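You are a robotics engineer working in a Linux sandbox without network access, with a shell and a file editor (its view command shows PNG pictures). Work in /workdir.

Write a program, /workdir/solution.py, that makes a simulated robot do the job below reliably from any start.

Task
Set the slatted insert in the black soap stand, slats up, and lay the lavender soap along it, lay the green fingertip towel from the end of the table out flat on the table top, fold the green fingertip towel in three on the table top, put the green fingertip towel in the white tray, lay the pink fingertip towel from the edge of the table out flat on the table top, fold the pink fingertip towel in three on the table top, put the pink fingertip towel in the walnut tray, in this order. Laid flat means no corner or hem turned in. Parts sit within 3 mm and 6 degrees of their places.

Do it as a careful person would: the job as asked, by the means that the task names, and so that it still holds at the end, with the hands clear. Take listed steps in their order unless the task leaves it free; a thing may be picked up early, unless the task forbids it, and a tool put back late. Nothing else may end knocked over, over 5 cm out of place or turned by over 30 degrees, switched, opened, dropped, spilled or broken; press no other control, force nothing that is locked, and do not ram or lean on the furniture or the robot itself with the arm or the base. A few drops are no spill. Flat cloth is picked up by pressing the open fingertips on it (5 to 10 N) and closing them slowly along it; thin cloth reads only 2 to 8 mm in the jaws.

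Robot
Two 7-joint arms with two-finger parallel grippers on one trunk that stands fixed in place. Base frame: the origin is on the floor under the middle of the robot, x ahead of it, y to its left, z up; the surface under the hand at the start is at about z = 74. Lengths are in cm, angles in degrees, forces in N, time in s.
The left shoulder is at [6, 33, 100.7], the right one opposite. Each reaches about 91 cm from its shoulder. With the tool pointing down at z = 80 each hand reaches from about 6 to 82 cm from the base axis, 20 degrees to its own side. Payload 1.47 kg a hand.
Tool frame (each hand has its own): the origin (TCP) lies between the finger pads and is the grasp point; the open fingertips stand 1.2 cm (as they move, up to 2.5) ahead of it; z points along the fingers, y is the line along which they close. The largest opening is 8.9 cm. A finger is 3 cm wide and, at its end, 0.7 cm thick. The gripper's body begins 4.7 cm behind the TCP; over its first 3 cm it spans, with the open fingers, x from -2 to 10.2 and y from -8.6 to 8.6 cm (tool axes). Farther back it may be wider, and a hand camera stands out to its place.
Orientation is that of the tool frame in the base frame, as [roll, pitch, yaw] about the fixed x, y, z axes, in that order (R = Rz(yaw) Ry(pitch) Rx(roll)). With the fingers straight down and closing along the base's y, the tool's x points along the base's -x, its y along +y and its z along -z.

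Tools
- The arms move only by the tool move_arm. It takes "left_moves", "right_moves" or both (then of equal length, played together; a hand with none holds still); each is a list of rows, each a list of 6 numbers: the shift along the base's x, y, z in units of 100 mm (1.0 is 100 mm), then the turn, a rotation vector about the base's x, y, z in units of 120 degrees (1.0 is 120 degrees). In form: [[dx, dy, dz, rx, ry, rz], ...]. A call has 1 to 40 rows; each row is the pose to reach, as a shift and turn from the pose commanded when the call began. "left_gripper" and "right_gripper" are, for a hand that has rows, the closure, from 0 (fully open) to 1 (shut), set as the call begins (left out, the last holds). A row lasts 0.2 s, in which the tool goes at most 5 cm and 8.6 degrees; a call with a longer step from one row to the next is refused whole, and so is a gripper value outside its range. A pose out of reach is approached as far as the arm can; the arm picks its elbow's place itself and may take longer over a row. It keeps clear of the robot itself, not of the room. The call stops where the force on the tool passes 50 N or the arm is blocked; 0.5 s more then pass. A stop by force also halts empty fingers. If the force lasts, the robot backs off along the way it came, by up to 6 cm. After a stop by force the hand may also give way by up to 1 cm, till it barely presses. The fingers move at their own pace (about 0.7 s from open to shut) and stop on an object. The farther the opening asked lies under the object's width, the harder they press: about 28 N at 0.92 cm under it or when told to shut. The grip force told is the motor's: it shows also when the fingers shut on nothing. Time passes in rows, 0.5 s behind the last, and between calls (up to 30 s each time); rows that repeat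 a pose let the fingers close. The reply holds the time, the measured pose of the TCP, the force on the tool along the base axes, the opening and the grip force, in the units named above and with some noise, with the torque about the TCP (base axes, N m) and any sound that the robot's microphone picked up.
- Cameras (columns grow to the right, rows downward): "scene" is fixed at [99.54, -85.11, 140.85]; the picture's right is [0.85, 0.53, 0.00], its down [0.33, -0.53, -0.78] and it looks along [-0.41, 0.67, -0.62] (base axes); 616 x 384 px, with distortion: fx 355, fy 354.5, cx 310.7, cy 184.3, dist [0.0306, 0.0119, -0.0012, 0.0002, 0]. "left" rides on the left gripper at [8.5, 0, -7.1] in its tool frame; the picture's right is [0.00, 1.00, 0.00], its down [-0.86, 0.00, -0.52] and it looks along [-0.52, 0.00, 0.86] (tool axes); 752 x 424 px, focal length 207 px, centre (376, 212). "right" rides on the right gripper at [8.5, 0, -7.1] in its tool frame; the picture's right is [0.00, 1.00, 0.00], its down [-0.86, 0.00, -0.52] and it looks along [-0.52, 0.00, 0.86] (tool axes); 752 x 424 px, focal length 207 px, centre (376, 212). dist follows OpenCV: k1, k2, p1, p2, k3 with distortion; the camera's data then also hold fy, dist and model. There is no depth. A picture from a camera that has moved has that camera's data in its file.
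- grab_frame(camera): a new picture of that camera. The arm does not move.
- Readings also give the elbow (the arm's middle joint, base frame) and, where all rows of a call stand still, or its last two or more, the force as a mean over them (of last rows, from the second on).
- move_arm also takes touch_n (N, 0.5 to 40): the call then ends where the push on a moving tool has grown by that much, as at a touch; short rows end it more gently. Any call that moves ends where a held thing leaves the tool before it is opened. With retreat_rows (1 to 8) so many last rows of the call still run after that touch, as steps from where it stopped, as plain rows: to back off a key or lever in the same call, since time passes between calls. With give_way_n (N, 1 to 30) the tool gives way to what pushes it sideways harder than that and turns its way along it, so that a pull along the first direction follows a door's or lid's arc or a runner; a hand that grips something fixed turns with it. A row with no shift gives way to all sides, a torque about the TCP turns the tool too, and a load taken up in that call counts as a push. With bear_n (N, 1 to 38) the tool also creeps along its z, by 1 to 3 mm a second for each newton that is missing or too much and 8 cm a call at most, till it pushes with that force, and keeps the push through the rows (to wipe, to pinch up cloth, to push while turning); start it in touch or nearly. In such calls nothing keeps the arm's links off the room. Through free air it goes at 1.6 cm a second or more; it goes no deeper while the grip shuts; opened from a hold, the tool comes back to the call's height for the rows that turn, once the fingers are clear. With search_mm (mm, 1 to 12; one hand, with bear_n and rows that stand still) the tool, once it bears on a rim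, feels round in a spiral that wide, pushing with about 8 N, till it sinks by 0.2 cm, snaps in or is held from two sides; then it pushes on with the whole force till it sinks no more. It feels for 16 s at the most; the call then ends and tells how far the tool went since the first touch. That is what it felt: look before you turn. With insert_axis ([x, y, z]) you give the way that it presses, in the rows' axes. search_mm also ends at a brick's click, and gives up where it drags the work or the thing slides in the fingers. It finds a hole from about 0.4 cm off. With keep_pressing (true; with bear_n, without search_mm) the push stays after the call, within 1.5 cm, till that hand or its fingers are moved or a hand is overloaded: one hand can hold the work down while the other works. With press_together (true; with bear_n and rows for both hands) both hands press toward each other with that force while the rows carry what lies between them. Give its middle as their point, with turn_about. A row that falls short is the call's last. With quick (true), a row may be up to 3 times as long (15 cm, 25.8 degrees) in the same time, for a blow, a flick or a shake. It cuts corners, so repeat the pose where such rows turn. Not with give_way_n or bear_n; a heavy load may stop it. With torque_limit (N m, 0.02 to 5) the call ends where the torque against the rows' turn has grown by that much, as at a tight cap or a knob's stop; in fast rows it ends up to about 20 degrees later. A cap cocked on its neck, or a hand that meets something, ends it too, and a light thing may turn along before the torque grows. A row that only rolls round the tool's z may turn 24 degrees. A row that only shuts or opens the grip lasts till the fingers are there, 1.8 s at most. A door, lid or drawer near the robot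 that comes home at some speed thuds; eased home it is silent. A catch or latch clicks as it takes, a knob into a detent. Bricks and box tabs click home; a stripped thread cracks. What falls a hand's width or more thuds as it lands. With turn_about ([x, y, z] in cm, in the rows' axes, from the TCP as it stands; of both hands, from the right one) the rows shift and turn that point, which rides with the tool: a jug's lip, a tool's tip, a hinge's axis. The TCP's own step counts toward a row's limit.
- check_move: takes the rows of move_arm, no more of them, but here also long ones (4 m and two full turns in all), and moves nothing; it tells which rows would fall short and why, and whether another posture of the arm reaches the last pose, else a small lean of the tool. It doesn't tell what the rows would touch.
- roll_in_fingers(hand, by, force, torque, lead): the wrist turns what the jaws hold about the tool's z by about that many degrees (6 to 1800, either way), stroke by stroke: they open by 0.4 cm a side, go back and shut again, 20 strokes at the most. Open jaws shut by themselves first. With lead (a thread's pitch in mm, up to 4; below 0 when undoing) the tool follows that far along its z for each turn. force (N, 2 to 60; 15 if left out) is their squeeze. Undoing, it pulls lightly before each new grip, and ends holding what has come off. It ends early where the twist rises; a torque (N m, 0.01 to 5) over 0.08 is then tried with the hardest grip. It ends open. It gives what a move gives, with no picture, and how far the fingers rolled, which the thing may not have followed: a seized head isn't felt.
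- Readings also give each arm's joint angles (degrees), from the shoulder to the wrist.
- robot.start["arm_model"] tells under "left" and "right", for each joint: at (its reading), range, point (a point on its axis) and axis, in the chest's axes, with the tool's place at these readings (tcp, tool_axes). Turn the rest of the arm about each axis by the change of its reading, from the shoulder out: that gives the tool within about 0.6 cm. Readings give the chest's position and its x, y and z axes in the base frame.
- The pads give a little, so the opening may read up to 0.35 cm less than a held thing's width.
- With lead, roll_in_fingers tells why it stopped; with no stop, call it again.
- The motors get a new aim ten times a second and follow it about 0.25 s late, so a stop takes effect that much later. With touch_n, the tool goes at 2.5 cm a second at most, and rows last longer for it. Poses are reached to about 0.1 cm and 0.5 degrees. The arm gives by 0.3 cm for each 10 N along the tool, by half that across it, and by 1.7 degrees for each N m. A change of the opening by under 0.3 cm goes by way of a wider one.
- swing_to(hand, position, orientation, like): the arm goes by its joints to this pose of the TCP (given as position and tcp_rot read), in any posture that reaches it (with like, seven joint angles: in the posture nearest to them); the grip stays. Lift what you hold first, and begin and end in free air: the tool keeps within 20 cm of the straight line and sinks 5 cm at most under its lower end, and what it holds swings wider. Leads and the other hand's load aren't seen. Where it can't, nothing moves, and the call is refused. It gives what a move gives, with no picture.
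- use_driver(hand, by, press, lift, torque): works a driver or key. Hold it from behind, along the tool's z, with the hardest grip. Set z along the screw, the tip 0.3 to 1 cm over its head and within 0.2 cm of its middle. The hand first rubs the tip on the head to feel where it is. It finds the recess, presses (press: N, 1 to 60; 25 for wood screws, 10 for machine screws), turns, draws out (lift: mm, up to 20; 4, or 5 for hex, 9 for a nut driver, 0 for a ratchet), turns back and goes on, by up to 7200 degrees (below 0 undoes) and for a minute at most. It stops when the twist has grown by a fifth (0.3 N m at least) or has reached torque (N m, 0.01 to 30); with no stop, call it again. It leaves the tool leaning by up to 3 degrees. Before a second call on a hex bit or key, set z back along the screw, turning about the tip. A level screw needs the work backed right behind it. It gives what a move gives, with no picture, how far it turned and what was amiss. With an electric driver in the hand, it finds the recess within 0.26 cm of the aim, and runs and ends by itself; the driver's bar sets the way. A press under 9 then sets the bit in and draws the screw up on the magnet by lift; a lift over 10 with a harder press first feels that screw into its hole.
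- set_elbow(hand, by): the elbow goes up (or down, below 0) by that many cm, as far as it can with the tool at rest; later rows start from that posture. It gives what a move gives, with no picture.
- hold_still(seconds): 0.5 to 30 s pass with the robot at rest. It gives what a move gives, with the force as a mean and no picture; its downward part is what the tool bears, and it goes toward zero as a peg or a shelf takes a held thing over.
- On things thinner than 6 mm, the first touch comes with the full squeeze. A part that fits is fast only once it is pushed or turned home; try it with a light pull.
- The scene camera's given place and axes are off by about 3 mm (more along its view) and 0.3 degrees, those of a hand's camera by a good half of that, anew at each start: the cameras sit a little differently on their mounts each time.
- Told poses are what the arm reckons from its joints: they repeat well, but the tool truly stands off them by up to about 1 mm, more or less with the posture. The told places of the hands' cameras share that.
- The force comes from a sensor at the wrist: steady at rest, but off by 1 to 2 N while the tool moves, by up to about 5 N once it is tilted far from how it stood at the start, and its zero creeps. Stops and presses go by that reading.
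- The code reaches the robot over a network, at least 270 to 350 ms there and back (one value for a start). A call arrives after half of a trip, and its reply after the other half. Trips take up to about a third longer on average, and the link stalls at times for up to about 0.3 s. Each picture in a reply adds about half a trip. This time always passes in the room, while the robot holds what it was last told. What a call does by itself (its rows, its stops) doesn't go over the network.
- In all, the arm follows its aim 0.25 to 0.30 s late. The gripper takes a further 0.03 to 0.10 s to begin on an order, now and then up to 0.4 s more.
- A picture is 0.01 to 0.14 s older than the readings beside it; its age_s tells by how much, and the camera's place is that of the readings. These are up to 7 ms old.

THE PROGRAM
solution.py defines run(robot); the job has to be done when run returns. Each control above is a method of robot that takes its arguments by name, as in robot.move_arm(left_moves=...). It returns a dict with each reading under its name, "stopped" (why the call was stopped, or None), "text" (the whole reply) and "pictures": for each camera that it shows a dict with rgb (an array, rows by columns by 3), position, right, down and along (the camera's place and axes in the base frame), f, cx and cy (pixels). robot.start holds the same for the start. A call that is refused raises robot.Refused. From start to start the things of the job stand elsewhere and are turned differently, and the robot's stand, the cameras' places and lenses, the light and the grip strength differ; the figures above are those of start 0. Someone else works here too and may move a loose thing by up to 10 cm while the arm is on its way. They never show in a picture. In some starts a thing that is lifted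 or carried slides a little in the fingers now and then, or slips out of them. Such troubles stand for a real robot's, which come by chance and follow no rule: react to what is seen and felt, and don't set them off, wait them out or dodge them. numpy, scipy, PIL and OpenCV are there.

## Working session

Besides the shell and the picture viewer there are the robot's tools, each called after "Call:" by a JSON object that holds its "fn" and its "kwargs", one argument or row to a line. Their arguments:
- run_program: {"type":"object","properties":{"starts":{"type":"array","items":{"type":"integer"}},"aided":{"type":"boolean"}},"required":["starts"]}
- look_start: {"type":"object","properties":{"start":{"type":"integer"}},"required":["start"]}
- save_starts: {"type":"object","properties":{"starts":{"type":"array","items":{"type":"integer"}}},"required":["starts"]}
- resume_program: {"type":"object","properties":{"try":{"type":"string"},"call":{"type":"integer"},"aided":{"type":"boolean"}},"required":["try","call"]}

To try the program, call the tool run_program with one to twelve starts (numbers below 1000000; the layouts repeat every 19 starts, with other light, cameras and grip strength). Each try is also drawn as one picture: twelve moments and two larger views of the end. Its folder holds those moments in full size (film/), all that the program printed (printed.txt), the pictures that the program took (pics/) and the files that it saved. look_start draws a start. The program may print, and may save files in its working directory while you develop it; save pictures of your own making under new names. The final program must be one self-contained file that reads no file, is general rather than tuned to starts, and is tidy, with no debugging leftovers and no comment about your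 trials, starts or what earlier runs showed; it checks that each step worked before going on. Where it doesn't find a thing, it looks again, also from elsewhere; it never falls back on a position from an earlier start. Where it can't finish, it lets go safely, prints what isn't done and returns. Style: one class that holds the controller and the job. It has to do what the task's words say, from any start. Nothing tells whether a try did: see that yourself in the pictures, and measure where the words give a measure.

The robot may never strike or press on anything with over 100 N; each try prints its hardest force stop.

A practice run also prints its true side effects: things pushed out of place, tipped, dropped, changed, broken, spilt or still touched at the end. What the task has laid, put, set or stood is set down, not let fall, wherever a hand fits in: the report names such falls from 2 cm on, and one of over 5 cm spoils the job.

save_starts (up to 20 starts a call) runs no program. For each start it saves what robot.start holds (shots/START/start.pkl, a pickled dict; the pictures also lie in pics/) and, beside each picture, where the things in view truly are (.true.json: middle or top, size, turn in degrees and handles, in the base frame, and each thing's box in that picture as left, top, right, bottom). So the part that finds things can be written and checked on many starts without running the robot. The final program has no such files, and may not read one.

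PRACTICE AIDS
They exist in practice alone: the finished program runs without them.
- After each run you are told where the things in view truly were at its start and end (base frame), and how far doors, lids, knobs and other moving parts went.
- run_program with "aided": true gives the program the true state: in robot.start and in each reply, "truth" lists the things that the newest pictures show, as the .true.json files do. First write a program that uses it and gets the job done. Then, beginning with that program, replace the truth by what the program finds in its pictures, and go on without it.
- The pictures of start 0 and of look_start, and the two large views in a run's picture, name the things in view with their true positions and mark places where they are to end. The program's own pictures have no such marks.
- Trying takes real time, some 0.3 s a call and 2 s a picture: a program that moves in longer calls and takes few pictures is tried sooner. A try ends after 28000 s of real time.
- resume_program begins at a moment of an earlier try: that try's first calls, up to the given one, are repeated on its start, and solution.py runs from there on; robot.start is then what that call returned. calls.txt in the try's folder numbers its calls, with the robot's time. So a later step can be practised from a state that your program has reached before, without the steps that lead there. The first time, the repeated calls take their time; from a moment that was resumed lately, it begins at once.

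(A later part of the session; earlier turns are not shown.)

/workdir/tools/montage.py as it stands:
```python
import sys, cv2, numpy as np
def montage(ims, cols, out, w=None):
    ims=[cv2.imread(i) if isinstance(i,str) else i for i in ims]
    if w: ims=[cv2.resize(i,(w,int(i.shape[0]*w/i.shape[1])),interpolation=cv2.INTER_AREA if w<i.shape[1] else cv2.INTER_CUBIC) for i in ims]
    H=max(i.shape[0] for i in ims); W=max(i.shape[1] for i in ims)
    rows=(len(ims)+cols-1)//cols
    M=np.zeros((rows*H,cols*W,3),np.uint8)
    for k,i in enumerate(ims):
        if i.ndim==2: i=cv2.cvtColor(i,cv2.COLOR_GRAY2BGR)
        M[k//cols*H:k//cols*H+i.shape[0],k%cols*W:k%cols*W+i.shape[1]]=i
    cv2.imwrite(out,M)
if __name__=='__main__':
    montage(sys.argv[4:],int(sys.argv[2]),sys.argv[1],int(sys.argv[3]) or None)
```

View /workdir/view/a.png

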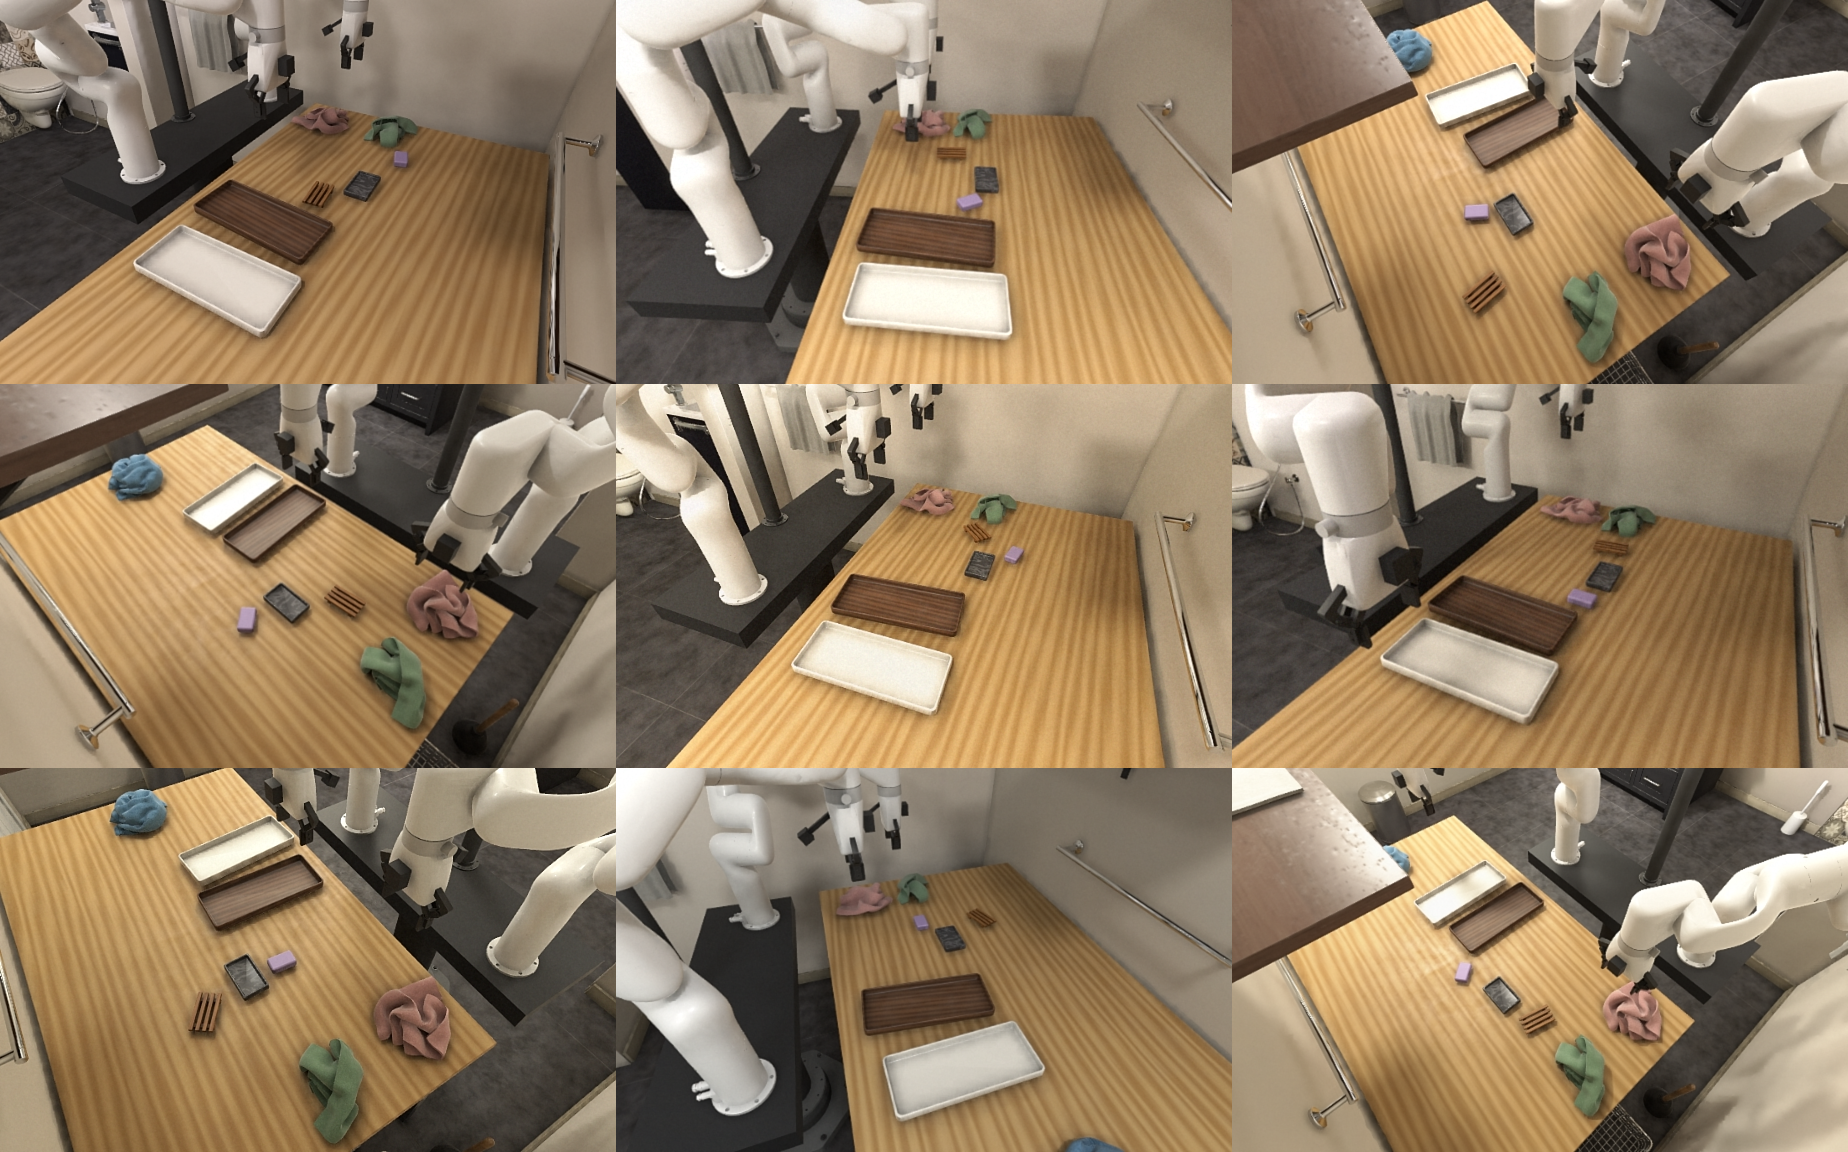

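View /workdir/view/b.png

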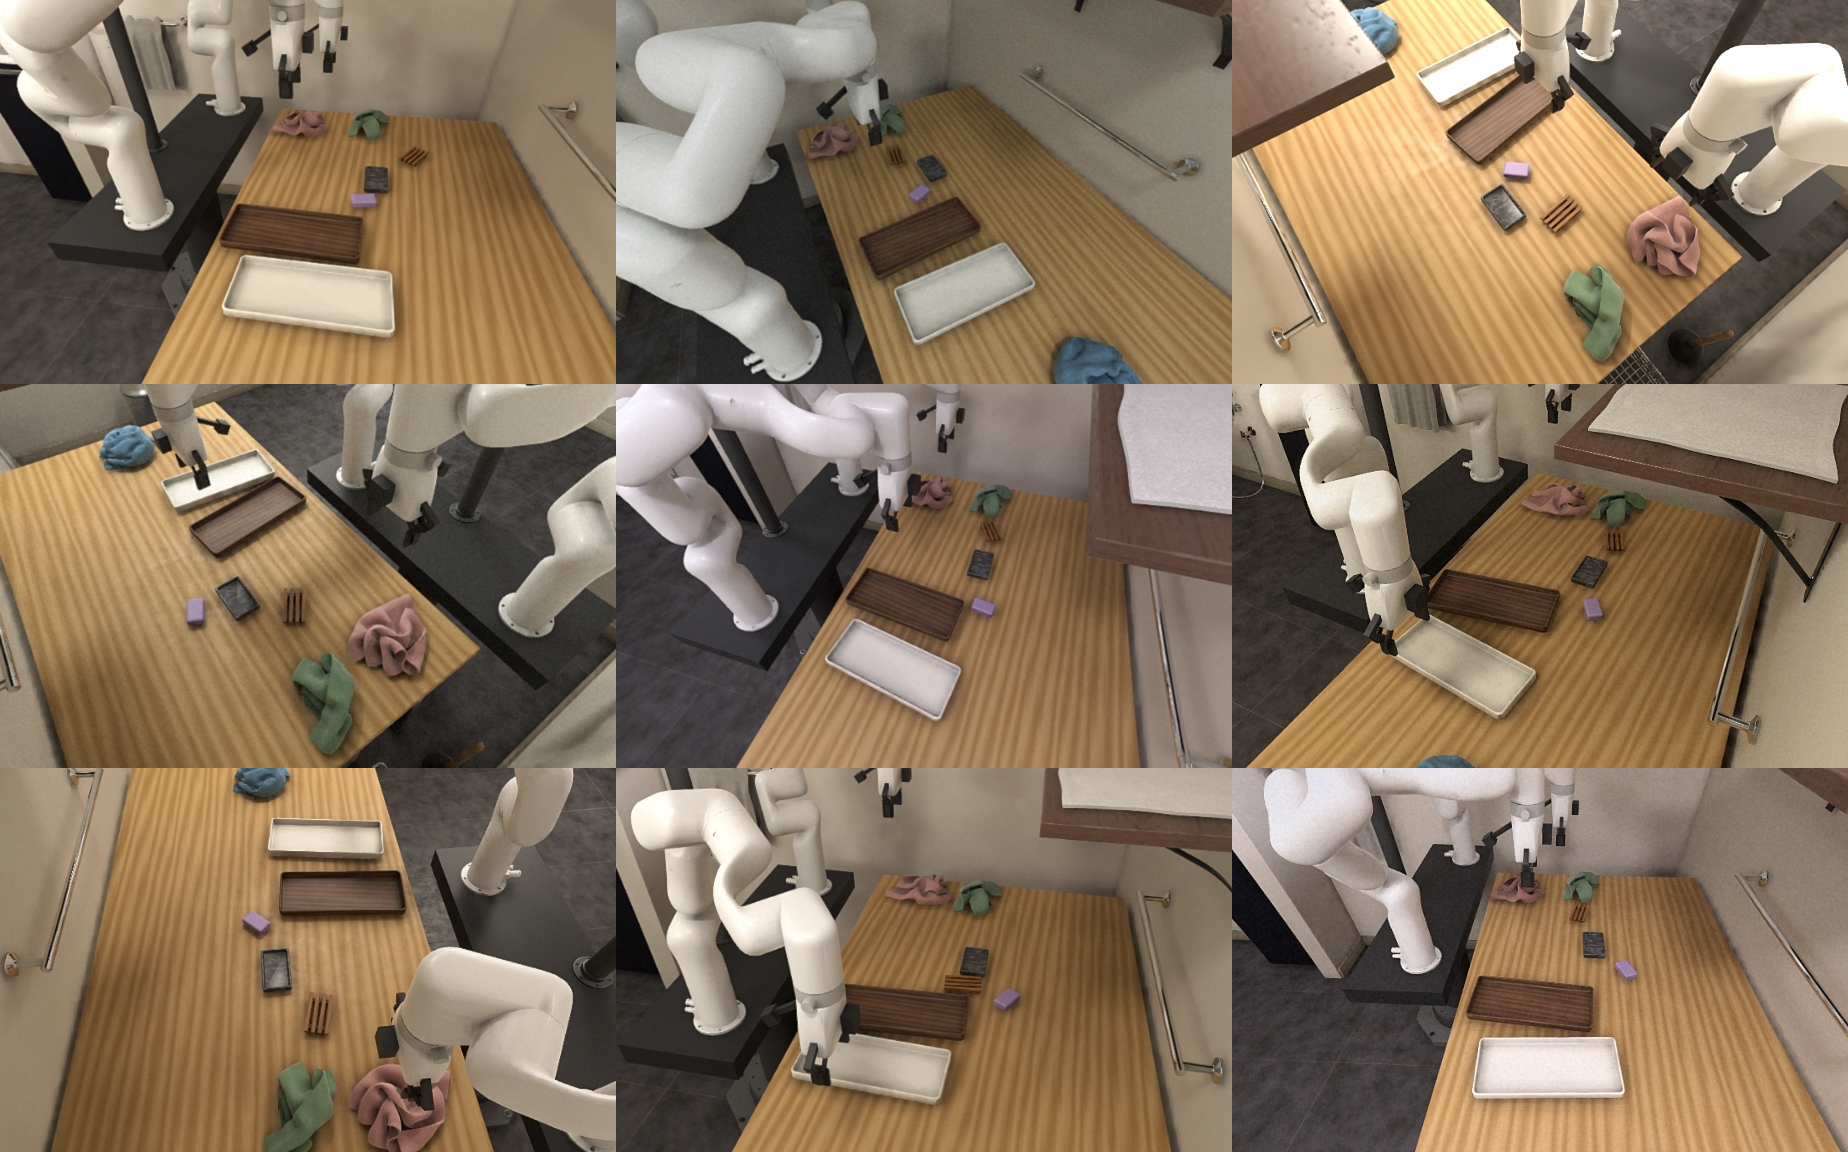

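```bash
cd /workdir; cat > tools/tab.py <<'E'
import json,pickle,sys,glob
for s in map(int,sys.argv[1:]):
    d=pickle.load(open(f'shots/{s}/start.pkl','rb'))
    th={}
    for c in ['scene','left','right']:
        for t in json.load(open(f'shots/{s}/pics/000_{c}.true.json'))['things']:
            key=t['name']+(str(t['centre'][0]>52) if 'towel' in t['name'] else '')
            th[key]=t
    print('==',s,'L',d['left_position'],d['left_tcp_rot'],'R',d['right_position'],d['right_tcp_rot'],'cam',d['pictures']['scene']['position'], 'f',d['pictures']['left']['f'],d['pictures']['right']['f'], 'dist' in d['pictures']['left'])
    for k,t in sorted(th.items()):
        if k.startswith('tray'): continue
        print('   ',k,t.get('centre',t.get('top')),t.get('size'),t.get('yaw'),t.get('tilt'),t.get('own_corners',''),t.get('lies_open',''))
E
python3 tools/tab.py $(seq 0 18)
```

```text
== 0 L [40.34, 22.65, 107.56] [180.0, 0.0, -180.0] R [58.73, -25.72, 98.54] [-179.9, 0.1, -180.0] cam [ 99.54 -85.11 140.85] f 206.8 206.8 False
    fingertip towelFalse [40.0, 23.2, 76.0] None None None [[43.3, 30.8, 74.3], [49.0, 22.9, 74.3], [28.0, 18.2, 74.3], [41.1, 28.5, 76.7]] 0.34
    fingertip towelTrue [63.7, 25.4, 76.5] None None None [[68.5, 24.6, 74.3], [63.5, 16.5, 74.3], [56.8, 17.4, 74.3], [71.7, 29.7, 74.3]] 0.23
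    lavender soap [64.5, -19.9, 75.1] [6.8, 4.2, 2.2] -33.0 0  
    slatted insert [81.0, 1.1, 74.8] [10.0, 5.6, 1.7] 19.0 0  
    soap stand [67.0, -8.5, 74.9] [11.5, 7.1, 1.8] -90.0 0  
    table top [70.0, -30.5, 74.0] [135.0, 85.0] -90.0 None  
    walnut tray [48.0, -33.2, 75.3] [34.5, 14.5, 2.6] 2.0 0  
    white tray [54.7, -52.9, 75.3] [34.5, 14.5, 2.6] -2.0 0  
== 1 L [48.55, 22.46, 98.96] [179.9, 0.1, -179.9] R [47.92, -23.56, 101.29] [-180.0, 0.0, 180.0] cam [ 95.   -90.55 137.91] f 206.8 206.8 False
    fingertip towelFalse [40.0, 23.2, 76.0] None None None [[43.3, 30.8, 74.3], [49.0, 22.9, 74.3], [28.0, 18.2, 74.3], [41.1, 28.4, 76.7]] 0.34
    fingertip towelTrue [63.7, 25.3, 76.5] None None None [[68.6, 24.5, 74.3], [63.5, 16.4, 74.3], [56.8, 17.4, 74.3], [71.7, 29.6, 74.3]] 0.23
    lavender soap [72.3, 10.1, 75.1] [6.8, 4.2, 2.2] 106.0 0  
    slatted insert [58.0, -18.4, 74.8] [10.0, 5.6, 1.7] 95.0 0  
    soap stand [67.0, -8.5, 74.9] [11.5, 7.1, 1.8] -90.0 0  
    table top [70.0, -30.5, 74.0] [135.0, 85.0] -90.0 None  
    walnut tray [49.9, -34.3, 75.3] [34.5, 14.5, 2.6] -5.0 0  
    white tray [51.9, -54.0, 75.3] [34.5, 14.5, 2.6] 0.0 0  
== 2 L [46.0, 25.83, 98.19] [-180.0, -0.1, -179.9] R [45.68, -7.54, 97.89] [-180.0, 0.0, 180.0] cam [ 54.97 -85.52 142.65] f 206.8 206.8 False
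    fingertip towelFalse [45.8, 35.6, 75.8] None None None [[48.6, 43.1, 74.3], [54.6, 33.4, 74.2], [33.9, 33.1, 74.3], [46.8, 40.4, 77.2]] 0.37
    fingertip towelTrue [63.7, 35.3, 76.6] None None None [[68.6, 34.6, 74.3], [63.5, 26.5, 74.3], [57.0, 27.3, 74.3], [71.7, 39.7, 74.3]] 0.23
    lavender soap [61.6, -9.9, 75.1] [6.8, 4.2, 2.2] 27.0 0  
    slatted insert [55.8, 15.3, 74.8] [10.0, 5.6, 1.7] 2.0 0  
    soap stand [67.0, 1.5, 74.9] [11.5, 7.1, 1.8] -90.0 0  
    table top [70.0, -20.5, 74.0] [135.0, 85.0] -90.0 None  
    walnut tray [50.4, -24.0, 75.3] [34.5, 14.5, 2.6] -5.0 0  
    white tray [51.9, -42.3, 75.3] [34.5, 14.5, 2.6] -2.0 0  
== 3 L [37.87, 26.6, 108.76] [180.0, 0.0, -179.9] R [45.25, -9.76, 104.05] [-180.0, 0.0, -179.9] cam [ 77.04  35.79 169.66] f 206.8 206.8 False
    fingertip towelFalse [35.0, 28.2, 76.0] None None None [[38.3, 35.8, 74.3], [44.0, 27.9, 74.3], [23.0, 23.2, 74.3], [36.1, 33.5, 76.7]] 0.34
    fingertip towelTrue [58.7, 30.4, 76.5] None None None [[63.5, 29.6, 74.3], [58.5, 21.5, 74.3], [51.8, 22.4, 74.3], [66.7, 34.7, 74.3]] 0.23
    lavender soap [70.8, -9.5, 75.1] [6.8, 4.2, 2.2] 151.0 0  
    slatted insert [79.4, 11.5, 74.8] [10.0, 5.6, 1.7] 10.0 0  
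    soap stand [62.0, -3.5, 74.9] [11.5, 7.1, 1.8] -90.0 0  
    table top [65.0, -25.5, 74.0] [135.0, 85.0] -90.0 None  
    walnut tray [44.9, -28.6, 75.3] [34.5, 14.5, 2.6] 1.0 0  
== 4 L [47.74, 27.35, 102.77] [179.9, 0.0, -180.0] R [43.82, -14.96, 102.02] [180.0, 0.0, 180.0] cam [ 96.52  38.81 158.  ] f 206.8 206.8 False
    fingertip towelFalse [35.0, 28.2, 76.0] None None None [[38.3, 35.8, 74.3], [44.0, 27.9, 74.3], [23.0, 23.2, 74.3], [36.1, 33.5, 76.7]] 0.34
    fingertip towelTrue [58.7, 30.4, 76.5] None None None [[63.5, 29.6, 74.3], [58.5, 21.5, 74.3], [51.8, 22.4, 74.3], [66.7, 34.7, 74.3]] 0.23
    lavender soap [73.0, -6.9, 75.1] [6.8, 4.2, 2.2] 41.0 0  
    slatted insert [50.8, 7.8, 74.8] [10.0, 5.6, 1.7] 95.0 0  
    soap stand [62.0, -3.5, 74.9] [11.5, 7.1, 1.8] -90.0 0  
    table top [65.0, -25.5, 74.0] [135.0, 85.0] -90.0 None  
    walnut tray [42.4, -28.3, 75.3] [34.5, 14.5, 2.6] 3.0 0  
    white tray [44.0, -47.4, 75.3] [34.5, 14.5, 2.6] 5.0 0  
== 5 L [38.62, 25.51, 108.02] [-180.0, 0.0, 180.0] R [38.04, -9.28, 107.1] [-180.0, 0.0, 180.0] cam [ 80.77 -81.48 144.57] f 206.8 206.8 False
    fingertip towelFalse [40.0, 33.2, 76.0] None None None [[43.3, 40.8, 74.3], [49.0, 32.9, 74.3], [28.0, 28.2, 74.3], [41.1, 38.4, 76.7]] 0.34
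    fingertip towelTrue [63.7, 35.3, 76.5] None None None [[68.6, 34.5, 74.3], [63.5, 26.4, 74.3], [56.8, 27.4, 74.3], [71.7, 39.6, 74.3]] 0.23
    lavender soap [76.0, 10.2, 75.1] [6.8, 4.2, 2.2] 77.0 0  
    slatted insert [61.6, 18.2, 74.8] [10.0, 5.6, 1.7] -45.0 0  
    soap stand [67.0, 1.5, 74.9] [11.5, 7.1, 1.8] -90.0 0  
    table top [70.0, -20.5, 74.0] [135.0, 85.0] -90.0 None  
    walnut tray [50.4, -22.9, 75.3] [34.5, 14.5, 2.6] 7.0 0  
== 6 L [39.51, 24.18, 104.93] [180.0, 0.1, -179.9] R [47.79, -63.24, 100.18] [-180.0, 0.0, -180.0] cam [ 88.1  -93.52 137.94] f 206.8 206.8 False
    blue pyjama top [62.4, -79.9, 76.9] None None None [[67.2, -81.9, 74.2], [60.7, -81.4, 74.1], [53.9, -82.0, 74.1], [68.9, -76.2, 74.1]] 0.2
    fingertip towelFalse [40.1, 32.0, 75.9] None None None [[41.8, 39.4, 74.3], [49.5, 31.0, 74.3], [27.6, 28.3, 74.3], [40.6, 37.1, 77.5]] 0.35
    fingertip towelTrue [58.7, 30.4, 76.5] None None None [[63.5, 29.6, 74.3], [58.5, 21.5, 74.3], [51.8, 22.4, 74.3], [66.7, 34.7, 74.3]] 0.23
    lavender soap [60.3, -15.9, 75.1] [6.8, 4.2, 2.2] 179.0 0  
    slatted insert [58.6, 11.9, 74.8] [10.0, 5.6, 1.7] -173.0 0  
    table top [65.0, -25.5, 74.0] [135.0, 85.0] -90.0 None  
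    walnut tray [44.8, -29.6, 75.3] [34.5, 14.5, 2.6] -2.0 0  
    white tray [47.8, -47.3, 75.3] [34.5, 14.5, 2.6] 1.0 0  
== 7 L [40.39, 22.57, 104.96] [-180.0, 0.1, 180.0] R [45.37, -8.9, 104.38] [-180.0, 0.0, -179.9] cam [ 82.2   55.11 160.5 ] f 206.8 206.8 False
    fingertip towelFalse [40.0, 33.2, 76.0] None None None [[43.3, 40.8, 74.3], [49.0, 32.9, 74.3], [28.0, 28.2, 74.3], [41.1, 38.5, 76.7]] 0.34
    fingertip towelTrue [63.7, 35.4, 76.5] None None None [[68.5, 34.6, 74.3], [63.5, 26.5, 74.3], [56.8, 27.4, 74.3], [71.7, 39.7, 74.3]] 0.23
    lavender soap [57.4, 2.7, 75.1] [6.8, 4.2, 2.2] -6.0 0  
    slatted insert [79.6, 5.3, 74.8] [10.0, 5.6, 1.7] 53.0 0  
    soap stand [67.0, 1.5, 74.9] [11.5, 7.1, 1.8] -90.0 0  
    table top [70.0, -20.5, 74.0] [135.0, 85.0] -90.0 None  
    walnut tray [49.6, -22.2, 75.3] [34.5, 14.5, 2.6] -2.0 0  
    white tray [47.1, -42.2, 75.3] [34.5, 14.5, 2.6] 4.0 0  
== 8 L [56.02, 31.79, 98.19] [180.0, 0.0, -179.9] R [38.84, -5.12, 108.8] [-180.0, 0.1, 180.0] cam [ 33.09 -80.02 146.17] f 206.8 206.8 False
    fingertip towelFalse [44.6, 33.1, 75.9] None None None [[48.1, 40.7, 74.3], [54.2, 32.7, 74.3], [32.6, 30.2, 74.3], [41.7, 46.8, 74.3]] 0.4
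    fingertip towelTrue [63.7, 35.4, 76.5] None None None [[68.5, 34.6, 74.3], [63.5, 26.5, 74.3], [56.8, 27.4, 74.3], [71.7, 39.7, 74.3]] 0.23
    lavender soap [60.2, 12.8, 75.1] [6.8, 4.2, 2.2] 88.0 0  
    slatted insert [81.8, 9.1, 74.8] [10.0, 5.6, 1.7] -71.0 0  
    soap stand [67.0, 1.5, 74.9] [11.5, 7.1, 1.8] -90.0 0  
    table top [70.0, -20.5, 74.0] [135.0, 85.0] -90.0 None  
    walnut tray [51.0, -23.2, 75.3] [34.5, 14.5, 2.6] -6.0 0  
== 9 L [45.96, 27.21, 98.32] [-180.0, 0.1, 180.0] R [49.56, -60.71, 102.83] [180.0, 0.0, 180.0] cam [ 85.33  42.58 169.09] f 206.8 206.8 False
    blue pyjama top [67.4, -75.0, 76.9] None None None [[72.2, -77.0, 74.2], [65.6, -76.4, 74.1], [58.8, -77.0, 74.1], [73.9, -71.2, 74.1]] 0.2
    fingertip towelFalse [40.0, 33.2, 76.0] None None None [[43.3, 40.8, 74.3], [49.0, 32.9, 74.3], [28.0, 28.2, 74.3], [41.1, 38.4, 76.7]] 0.34
    fingertip towelTrue [63.7, 35.3, 76.5] None None None [[68.6, 34.5, 74.3], [63.5, 26.4, 74.3], [56.8, 27.4, 74.3], [71.7, 39.6, 74.3]] 0.23
    lavender soap [71.7, -13.3, 75.1] [6.8, 4.2, 2.2] 40.0 0  
    slatted insert [63.8, 15.3, 74.8] [10.0, 5.6, 1.7] -13.0 0  
    soap stand [67.0, 1.5, 74.9] [11.5, 7.1, 1.8] -90.0 0  
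    table top [70.0, -20.5, 74.0] [135.0, 85.0] -90.0 None  
    white tray [51.9, -44.0, 75.3] [34.5, 14.5, 2.6] 1.0 0  
== 10 L [48.43, 22.56, 98.76] [-180.0, 0.1, -179.9] R [43.13, -16.65, 106.7] [179.9, 0.0, -180.0] cam [ 61.08 -97.2  140.2 ] f 206.8 206.8 False
    fingertip towelFalse [40.0, 23.2, 76.0] None None None [[43.3, 30.8, 74.3], [49.0, 22.9, 74.3], [28.0, 18.2, 74.3], [41.1, 28.5, 76.7]] 0.34
    fingertip towelTrue [63.7, 25.4, 76.5] None None None [[68.5, 24.6, 74.3], [63.5, 16.5, 74.3], [56.8, 17.4, 74.3], [71.7, 29.7, 74.3]] 0.23
    lavender soap [63.7, -19.5, 75.1] [6.8, 4.2, 2.2] 12.0 0  
    slatted insert [79.4, 6.1, 74.8] [10.0, 5.6, 1.7] -123.0 0  
    soap stand [67.0, -8.5, 74.9] [11.5, 7.1, 1.8] -90.0 0  
    table top [70.0, -30.5, 74.0] [135.0, 85.0] -90.0 None  
    walnut tray [46.4, -34.8, 75.3] [34.5, 14.5, 2.6] -1.0 0  
== 11 L [40.75, 37.8, 107.49] [-179.9, 0.0, 180.0] R [39.03, -2.82, 105.92] [180.0, 0.0, -179.9] cam [ 23.36 -67.39 154.18] f 206.8 206.8 False
    fingertip towelFalse [35.0, 38.2, 76.0] None None None [[38.3, 45.8, 74.3], [44.0, 37.9, 74.3], [23.0, 33.2, 74.3], [36.1, 43.5, 76.7]] 0.34
    fingertip towelTrue [58.7, 40.4, 76.5] None None None [[63.5, 39.6, 74.3], [58.5, 31.5, 74.3], [51.8, 32.4, 74.3], [66.7, 44.7, 74.3]] 0.23
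    lavender soap [52.6, -2.9, 75.1] [6.8, 4.2, 2.2] -159.0 0  
    slatted insert [52.8, 18.9, 74.8] [10.0, 5.6, 1.7] 79.0 0  
    soap stand [62.0, 6.5, 74.9] [11.5, 7.1, 1.8] -90.0 0  
    table top [65.0, -15.5, 74.0] [135.0, 85.0] -90.0 None  
    walnut tray [45.7, -18.3, 75.3] [34.5, 14.5, 2.6] 2.0 0  
== 12 L [39.59, 23.94, 107.03] [-180.0, 0.1, -179.9] R [45.53, -7.89, 104.83] [180.0, 0.0, -179.9] cam [ 78.66  36.17 169.83] f 206.8 206.8 False
    fingertip towelFalse [35.0, 28.2, 76.0] None None None [[38.3, 35.8, 74.3], [44.0, 27.9, 74.3], [23.0, 23.2, 74.3], [36.1, 33.5, 76.7]] 0.34
    fingertip towelTrue [58.7, 30.4, 76.5] None None None [[63.5, 29.6, 74.3], [58.5, 21.5, 74.3], [51.8, 22.4, 74.3], [66.7, 34.7, 74.3]] 0.23
    lavender soap [53.0, -10.3, 75.1] [6.8, 4.2, 2.2] -43.0 0  
    slatted insert [51.0, 7.0, 74.8] [10.0, 5.6, 1.7] 7.0 0  
    soap stand [62.0, -3.5, 74.9] [11.5, 7.1, 1.8] -90.0 0  
    table top [65.0, -25.5, 74.0] [135.0, 85.0] -90.0 None  
    walnut tray [44.6, -27.6, 75.3] [34.5, 14.5, 2.6] 9.0 0  
== 13 L [37.68, 10.66, 108.0] [-180.0, -0.1, -179.8] R [57.92, -32.98, 100.82] [-180.0, 0.1, -180.0] cam [ 78.4   41.35 158.65] f 206.8 206.8 False
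    fingertip towelFalse [38.4, 18.2, 75.9] None None None [[40.2, 25.7, 74.3], [48.4, 17.7, 74.3], [26.0, 14.1, 74.3], [39.1, 23.3, 75.8]] 0.36
    fingertip towelTrue [58.7, 20.4, 76.5] None None None [[63.6, 19.6, 74.3], [58.5, 11.5, 74.3], [51.8, 12.4, 74.3], [66.7, 24.7, 74.3]] 0.23
    lavender soap [72.5, -16.0, 75.1] [6.8, 4.2, 2.2] 63.0 0  
    slatted insert [51.4, -2.8, 74.8] [10.0, 5.6, 1.7] 54.0 0  
    soap stand [62.0, -13.5, 74.9] [11.5, 7.1, 1.8] -90.0 0  
    table top [65.0, -35.5, 74.0] [135.0, 85.0] -90.0 None  
    walnut tray [44.0, -37.6, 75.3] [34.5, 14.5, 2.6] 6.0 0  
    white tray [43.8, -57.6, 75.3] [34.5, 14.5, 2.6] -6.0 0  
== 14 L [44.37, 39.15, 97.96] [180.0, 0.0, -180.0] R [45.4, -8.93, 104.49] [180.0, 0.1, -179.9] cam [ 72.06 -66.51 159.7 ] f 206.8 206.8 False
    fingertip towelFalse [40.0, 38.2, 76.0] None None None [[43.3, 45.8, 74.3], [49.0, 37.9, 74.3], [28.0, 33.2, 74.3], [41.1, 43.5, 76.7]] 0.34
    fingertip towelTrue [63.7, 40.4, 76.5] None None None [[68.5, 39.6, 74.3], [63.5, 31.5, 74.3], [56.8, 32.4, 74.3], [71.7, 44.7, 74.3]] 0.23
    lavender soap [71.4, -10.4, 75.1] [6.8, 4.2, 2.2] 173.0 0  
    slatted insert [67.2, 23.1, 74.8] [10.0, 5.6, 1.7] -61.0 0  
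    soap stand [67.0, 6.5, 74.9] [11.5, 7.1, 1.8] -90.0 0  
    table top [70.0, -15.5, 74.0] [135.0, 85.0] -90.0 None  
    walnut tray [47.8, -16.2, 75.3] [34.5, 14.5, 2.6] -5.0 0  
    white tray [51.9, -36.3, 75.3] [34.5, 14.5, 2.6] -9.0 0  
== 15 L [38.85, 25.17, 107.22] [-179.9, 0.1, -180.0] R [47.9, -63.25, 101.49] [-179.9, 0.1, 180.0] cam [  99.41 -110.83  171.95] f 206.8 206.8 False
    blue pyjama top [62.4, -79.9, 76.9] None None None [[67.2, -81.9, 74.2], [60.7, -81.4, 74.1], [53.9, -82.0, 74.1], [68.9, -76.2, 74.1]] 0.2
    fingertip towelFalse [39.6, 26.9, 75.9] None None None [[41.7, 34.3, 74.3], [49.5, 26.9, 74.3], [27.8, 21.8, 74.3], [39.1, 32.7, 77.1]] 0.39
    fingertip towelTrue [58.7, 30.3, 76.5] None None None [[63.6, 29.6, 74.3], [58.5, 21.5, 74.3], [52.2, 22.2, 74.3], [66.7, 34.7, 74.3]] 0.23
    lavender soap [68.7, -17.7, 75.1] [6.8, 4.2, 2.2] 124.0 0  
    slatted insert [63.4, 13.5, 74.8] [10.0, 5.6, 1.7] -68.0 0  
    table top [65.0, -25.5, 74.0] [135.0, 85.0] -90.0 None  
    white tray [47.1, -48.4, 75.3] [34.5, 14.5, 2.6] -7.0 0  
== 16 L [47.11, 25.3, 100.36] [180.0, 0.1, -179.8] R [44.87, -66.98, 104.48] [-180.0, 0.0, 180.0] cam [ 63.64  44.3  164.61] f 206.8 206.8 False
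    blue pyjama top [67.4, -84.9, 76.9] None None None [[72.2, -86.9, 74.2], [65.7, -86.4, 74.1], [58.9, -87.0, 74.1], [73.9, -81.2, 74.1]] 0.2
    fingertip towelFalse [44.2, 26.4, 76.0] None None None [[47.2, 34.3, 74.3], [53.9, 25.6, 74.3], [31.8, 23.1, 74.3], [45.5, 31.4, 75.5]] 0.35
    fingertip towelTrue [63.7, 25.4, 76.5] None None None [[68.5, 24.6, 74.3], [63.5, 16.5, 74.3], [56.8, 17.4, 74.3], [71.7, 29.7, 74.3]] 0.23
    lavender soap [71.4, -23.4, 75.1] [6.8, 4.2, 2.2] -45.0 0  
    slatted insert [57.8, 4.4, 74.8] [10.0, 5.6, 1.7] -104.0 0  
    table top [70.0, -30.5, 74.0] [135.0, 85.0] -90.0 None  
    white tray [49.0, -53.4, 75.3] [34.5, 14.5, 2.6] -8.0 0  
== 17 L [37.42, 27.24, 108.73] [180.0, -0.1, -180.0] R [48.87, -61.71, 100.75] [-180.0, 0.0, 180.0] cam [  77.06 -118.51  170.97] f 206.8 206.8 False
    blue pyjama top [67.4, -75.0, 76.9] None None None [[72.2, -77.0, 74.2], [65.6, -76.4, 74.1], [58.8, -77.0, 74.1], [73.9, -71.2, 74.1]] 0.2
    fingertip towelFalse [44.9, 37.7, 75.8] None None None [[48.1, 45.1, 74.3], [54.6, 35.6, 74.3], [32.9, 35.0, 74.3], [46.5, 42.2, 75.8]] 0.36
    fingertip towelTrue [63.7, 35.3, 76.5] None None None [[68.6, 34.5, 74.3], [63.5, 26.4, 74.3], [56.8, 27.4, 74.3], [71.7, 39.6, 74.3]] 0.23
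    lavender soap [77.4, -13.0, 75.1] [6.8, 4.2, 2.2] -122.0 0  
    slatted insert [65.1, -9.0, 74.8] [10.0, 5.6, 1.7] -174.0 0  
    table top [70.0, -20.5, 74.0] [135.0, 85.0] -90.0 None  
    white tray [48.8, -41.3, 75.3] [34.5, 14.5, 2.6] -2.0 0  
== 18 L [49.47, 7.55, 98.16] [-180.0, 0.0, -179.9] R [41.79, -32.02, 107.04] [179.9, 0.0, 180.0] cam [  49.25 -105.73  150.77] f 206.8 206.8 False
    fingertip towelFalse [35.0, 8.2, 76.0] None None None [[38.3, 15.8, 74.3], [44.0, 7.9, 74.3], [23.0, 3.2, 74.3], [36.1, 13.5, 76.7]] 0.34
    fingertip towelTrue [58.7, 10.4, 76.5] None None None [[63.6, 9.6, 74.3], [58.5, 1.5, 74.3], [51.8, 2.4, 74.3], [66.7, 14.7, 74.3]] 0.23
    lavender soap [71.3, -34.7, 75.1] [6.8, 4.2, 2.2] -65.0 0  
    slatted insert [57.6, -6.4, 74.8] [10.0, 5.6, 1.7] 76.0 0  
    soap stand [62.0, -23.5, 74.9] [11.5, 7.1, 1.8] -90.0 0  
    table top [65.0, -45.5, 74.0] [135.0, 85.0] -90.0 None  
    walnut tray [43.1, -49.1, 75.3] [34.5, 14.5, 2.6] -4.0 0  
```

```bash
cd /workdir; python3 tools/montage.py view/a.png 3 640 $(for i in 1 2 3 4 5 6 ; do echo shots/$i/pics/000_left.png; done; for i in 1 2 3 4 5 6 ; do echo shots/$i/pics/000_right.png; done)
```

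```text
(no output)
```

View /workdir/view/a.png

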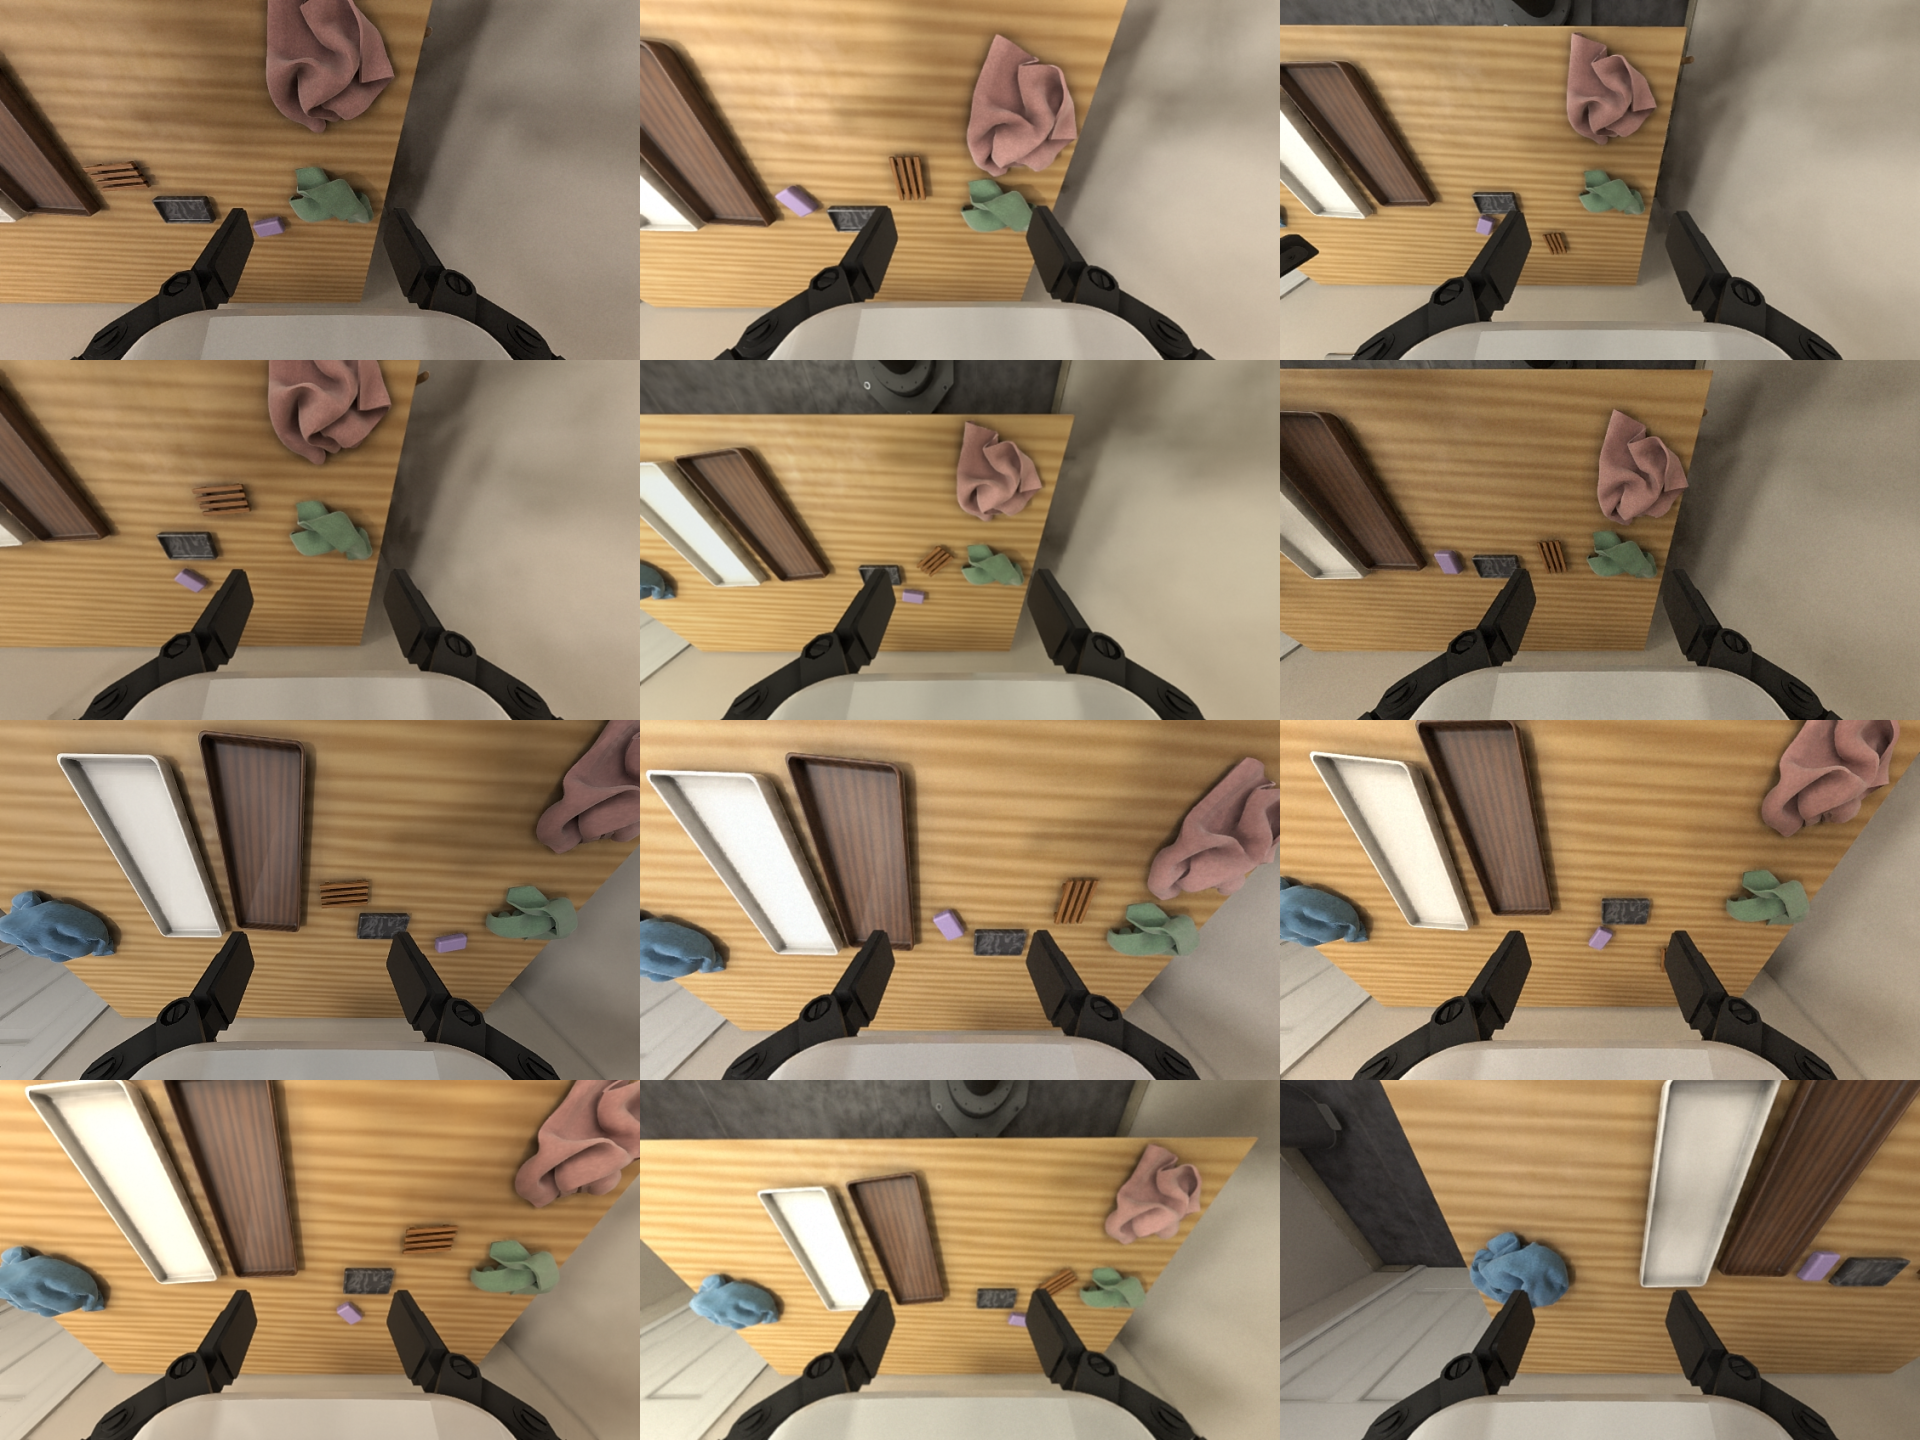

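```bash
cd /workdir; cat > lab.py <<'E'
import numpy as np, time, pickle, cv2
from scipy.spatial.transform import Rotation as Rot
DOWN=np.diag([-1.,1,-1])
def ori(yaw=0,pitch=0,roll=0):
    """fingers down, turned by yaw; pitch leans fingers toward heading (+), roll to the left (+)"""
    return Rot.from_euler('z',yaw,degrees=True).as_matrix()@Rot.from_euler('y',-pitch,degrees=True).as_matrix()@Rot.from_euler('x',roll,degrees=True).as_matrix()@DOWN
class Lab:
    def __init__(s,robot):
        s.r=robot; s.last=robot.start; s.t0=time.time(); s.n=0
    def pos(s,h): return np.array(s.last[h+'_position'],float)
    def rot(s,h): return Rot.from_euler('xyz',s.last[h+'_tcp_rot'],degrees=True).as_matrix()
    def log(s,tag,h=None):
        l=s.last
        for h in ([h] if h else ['left','right']):
            print(f"[{time.time()-s.t0:6.1f} t={l['time']:.1f}] {tag} {h} p={l[h+'_position']} F={l[h+'_contact_force']} gap={l[h+'_finger_gap']} gf={l[h+'_grasp_force']} stop={l['stopped']} pics={list(l.get('pictures',{}))}")
    def call(s,name,**k):
        r=getattr(s.r,name)(**k)
        if 'left_position' in r: s.last=r
        return r
    def path(s,paths,step=4.0,turn=8.0,grip=None,hold=0,**k):
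        """paths: {hand:[(p,R),...]} equal numbers of waypoints"""
        hs=list(paths); cur={h:(s.pos(h),s.rot(h)) for h in hs}; org=dict(cur)
        rows={h:[] for h in hs}
        for i in range(len(paths[hs[0]])):
            n=1; seg={}
            for h in hs:
                p,R=paths[h][i]; p=cur[h][0] if p is None else np.array(p,float); R=cur[h][1] if R is None else R
                rv=Rot.from_matrix(R@cur[h][1].T).as_rotvec()
                n=max(n,int(np.ceil(np.linalg.norm(p-cur[h][0])/step)),int(np.ceil(np.degrees(np.linalg.norm(rv))/turn)))
                seg[h]=(p,R,rv)
            for h in hs:
                p,R,rv=seg[h]
                for j in range(1,n+1):
                    rows[h].append((cur[h][0]+(p-cur[h][0])*j/n,Rot.from_rotvec(rv*j/n).as_matrix()@cur[h][1]))
                cur[h]=(p,R)
        for h in hs: rows[h]+=[rows[h][-1]]*hold
        N=len(rows[hs[0]])
        for a in range(0,N,40):
            kw=dict(k)
            for h in hs:
                p0,R0=org[h]
                kw[h+'_moves']=[[*((p-p0)/10),*(np.degrees(Rot.from_matrix(R@R0.T).as_rotvec())/120)] for p,R in rows[h][a:a+40]]
                kw[h+'_moves']=[[float(v) for v in r] for r in kw[h+'_moves']]
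                org[h]=rows[h][a:a+40][-1]
                if grip and h in grip and a==0: kw[h+'_gripper']=grip[h]
            r=s.call('move_arm',**kw)
            if r['stopped']: break
        return r
    def go(s,h,p=None,R=None,grip=None,**k):
        return s.path({h:[(p,R)]},grip=None if grip is None else {h:grip},**k)
    def still(s,h,n=1,grip=None,**k):
        if grip is not None: k[h+'_gripper']=grip
        return s.call('move_arm',**{h+'_moves':[[0]*6]*n},**k)
    def pic(s,c,name=None):
        r=s.call('grab_frame',camera=c); p=r['pictures'][c]
        if 'truth' in r: p['truth']=r['truth']
        if name: pickle.dump(p,open(name+'.pkl','wb'))
        return p
    def towels(s,r=None):
        t=(r or s.last).get('truth')
        if isinstance(t,dict): t=t.get('things')
        return [x for x in (t or []) if 'towel' in x['name']]
E
cat > solution.py <<'E'
from lab import *
def run(robot):
    L=Lab(robot)
    print(type(robot), [a for a in dir(robot) if not a.startswith('_')])
    print(robot.start['truth'])
    r=L.go('right',[74,-2,86],ori(0,-20)); L.log('go'); print(r['text']); print(r.keys())
    p=L.pic('right','insert'); L.log('pic'); print(L.last['text'])
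    L.go('right',[67,-8.5,82],ori(0,-20)); L.pic('right','stand'); L.log('pic')
    L.go('right',[45,-25,100],ori(0)); L.log('go')
    L.go('left',[62,25,92],ori(0,-31)); L.pic('left','green'); L.log('pic')
    L.go('left',[38,23,92],ori(0,-31)); L.pic('left','pink'); L.log('pic')
    L.go('left',[45,0,90],ori(0)); L.log('go')
    L.go('left',[45,0,77],ori(0)); L.log('go')
    r=L.go('left',[45,0,74],ori(0),touch_n=5,step=0.3); L.log('touch','left'); print(r['text'])
    for g in [0,0.2,0.4,0.6,0.8,1.0]:
        r=L.still('left',4,grip=g,bear_n=6); L.log(f'g{g}','left')
    print(r['text'])
    L.pic('left','shut')
    L.go('left',[45,0,90],ori(0),grip=0); L.log('go')
E
```

```text
(no output)
```

Call:
{"fn": "run_program", "kwargs": {
  "starts": [0],
  "aided": true
}}

```text
start 0: the program crashed; ended at 0 s after 0 calls; force stops 0; side effects: none; picture: runs/002_start0/film.png
truly, at the start (base frame, cm): slatted insert middle [81.0, 1.1, 74.8], turned 19.0 degrees; lavender soap middle [64.5, -19.9, 75.1], turned -33.0 degrees; fingertip towel middle [63.7, 25.4, 76.5], its own corners [[68.5, 24.6, 74.3], [63.5, 16.5, 74.3], [56.8, 17.4, 74.3], [71.7, 29.7, 74.3]], 23% lying open; table top top [70.0, -30.5, 74.0], turned -90.0 degrees; tray white top [54.7, -52.9, 74.6], turned -2.0 degrees; fingertip towel middle [40.0, 23.2, 76.0], its own corners [[43.3, 30.8, 74.3], [49.0, 22.9, 74.3], [28.0, 18.2, 74.3], [41.1, 28.5, 76.7]], 34% lying open; tray walnut top [48.0, -33.2, 74.6], turned 2.0 degrees; walnut tray middle [48.0, -33.2, 75.3], turned 2.0 degrees; soap stand middle [67.0, -8.5, 74.9], turned -90.0 degrees; white tray middle [54.7, -52.9, 75.3], turned -2.0 degrees
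truly, at the end (base frame, cm): slatted insert middle [81.0, 1.1, 74.8], turned 19.0 degrees; lavender soap middle [64.5, -19.9, 75.1], turned -33.0 degrees; fingertip towel middle [63.7, 25.4, 76.5], its own corners [[68.5, 24.6, 74.3], [63.5, 16.5, 74.3], [56.8, 17.4, 74.3], [71.7, 29.7, 74.3]], 23% lying open; table top top [70.0, -30.5, 74.0], turned -90.0 degrees; tray white top [54.7, -52.9, 74.6], turned -2.0 degrees; fingertip towel middle [40.0, 23.2, 76.0], its own corners [[43.3, 30.8, 74.3], [49.0, 22.9, 74.3], [28.0, 18.2, 74.3], [41.1, 28.5, 76.7]], 34% lying open; tray walnut top [48.0, -33.2, 74.6], turned 2.0 degrees; walnut tray middle [48.0, -33.2, 75.3], turned 2.0 degrees; soap stand middle [67.0, -8.5, 74.9], turned -90.0 degrees; white tray middle [54.7, -52.9, 75.3], turned -2.0 degrees
Traceback (most recent call last):
  File "solution.py", line 1, in <module>
    from lab import *
ModuleNotFoundError: No module named 'lab'
```

```bash
cd /workdir; mkdir -p exp; tail -n +2 solution.py > exp/e1.py; cat lab.py exp/e1.py > solution.py
```

```text
(no output)
```

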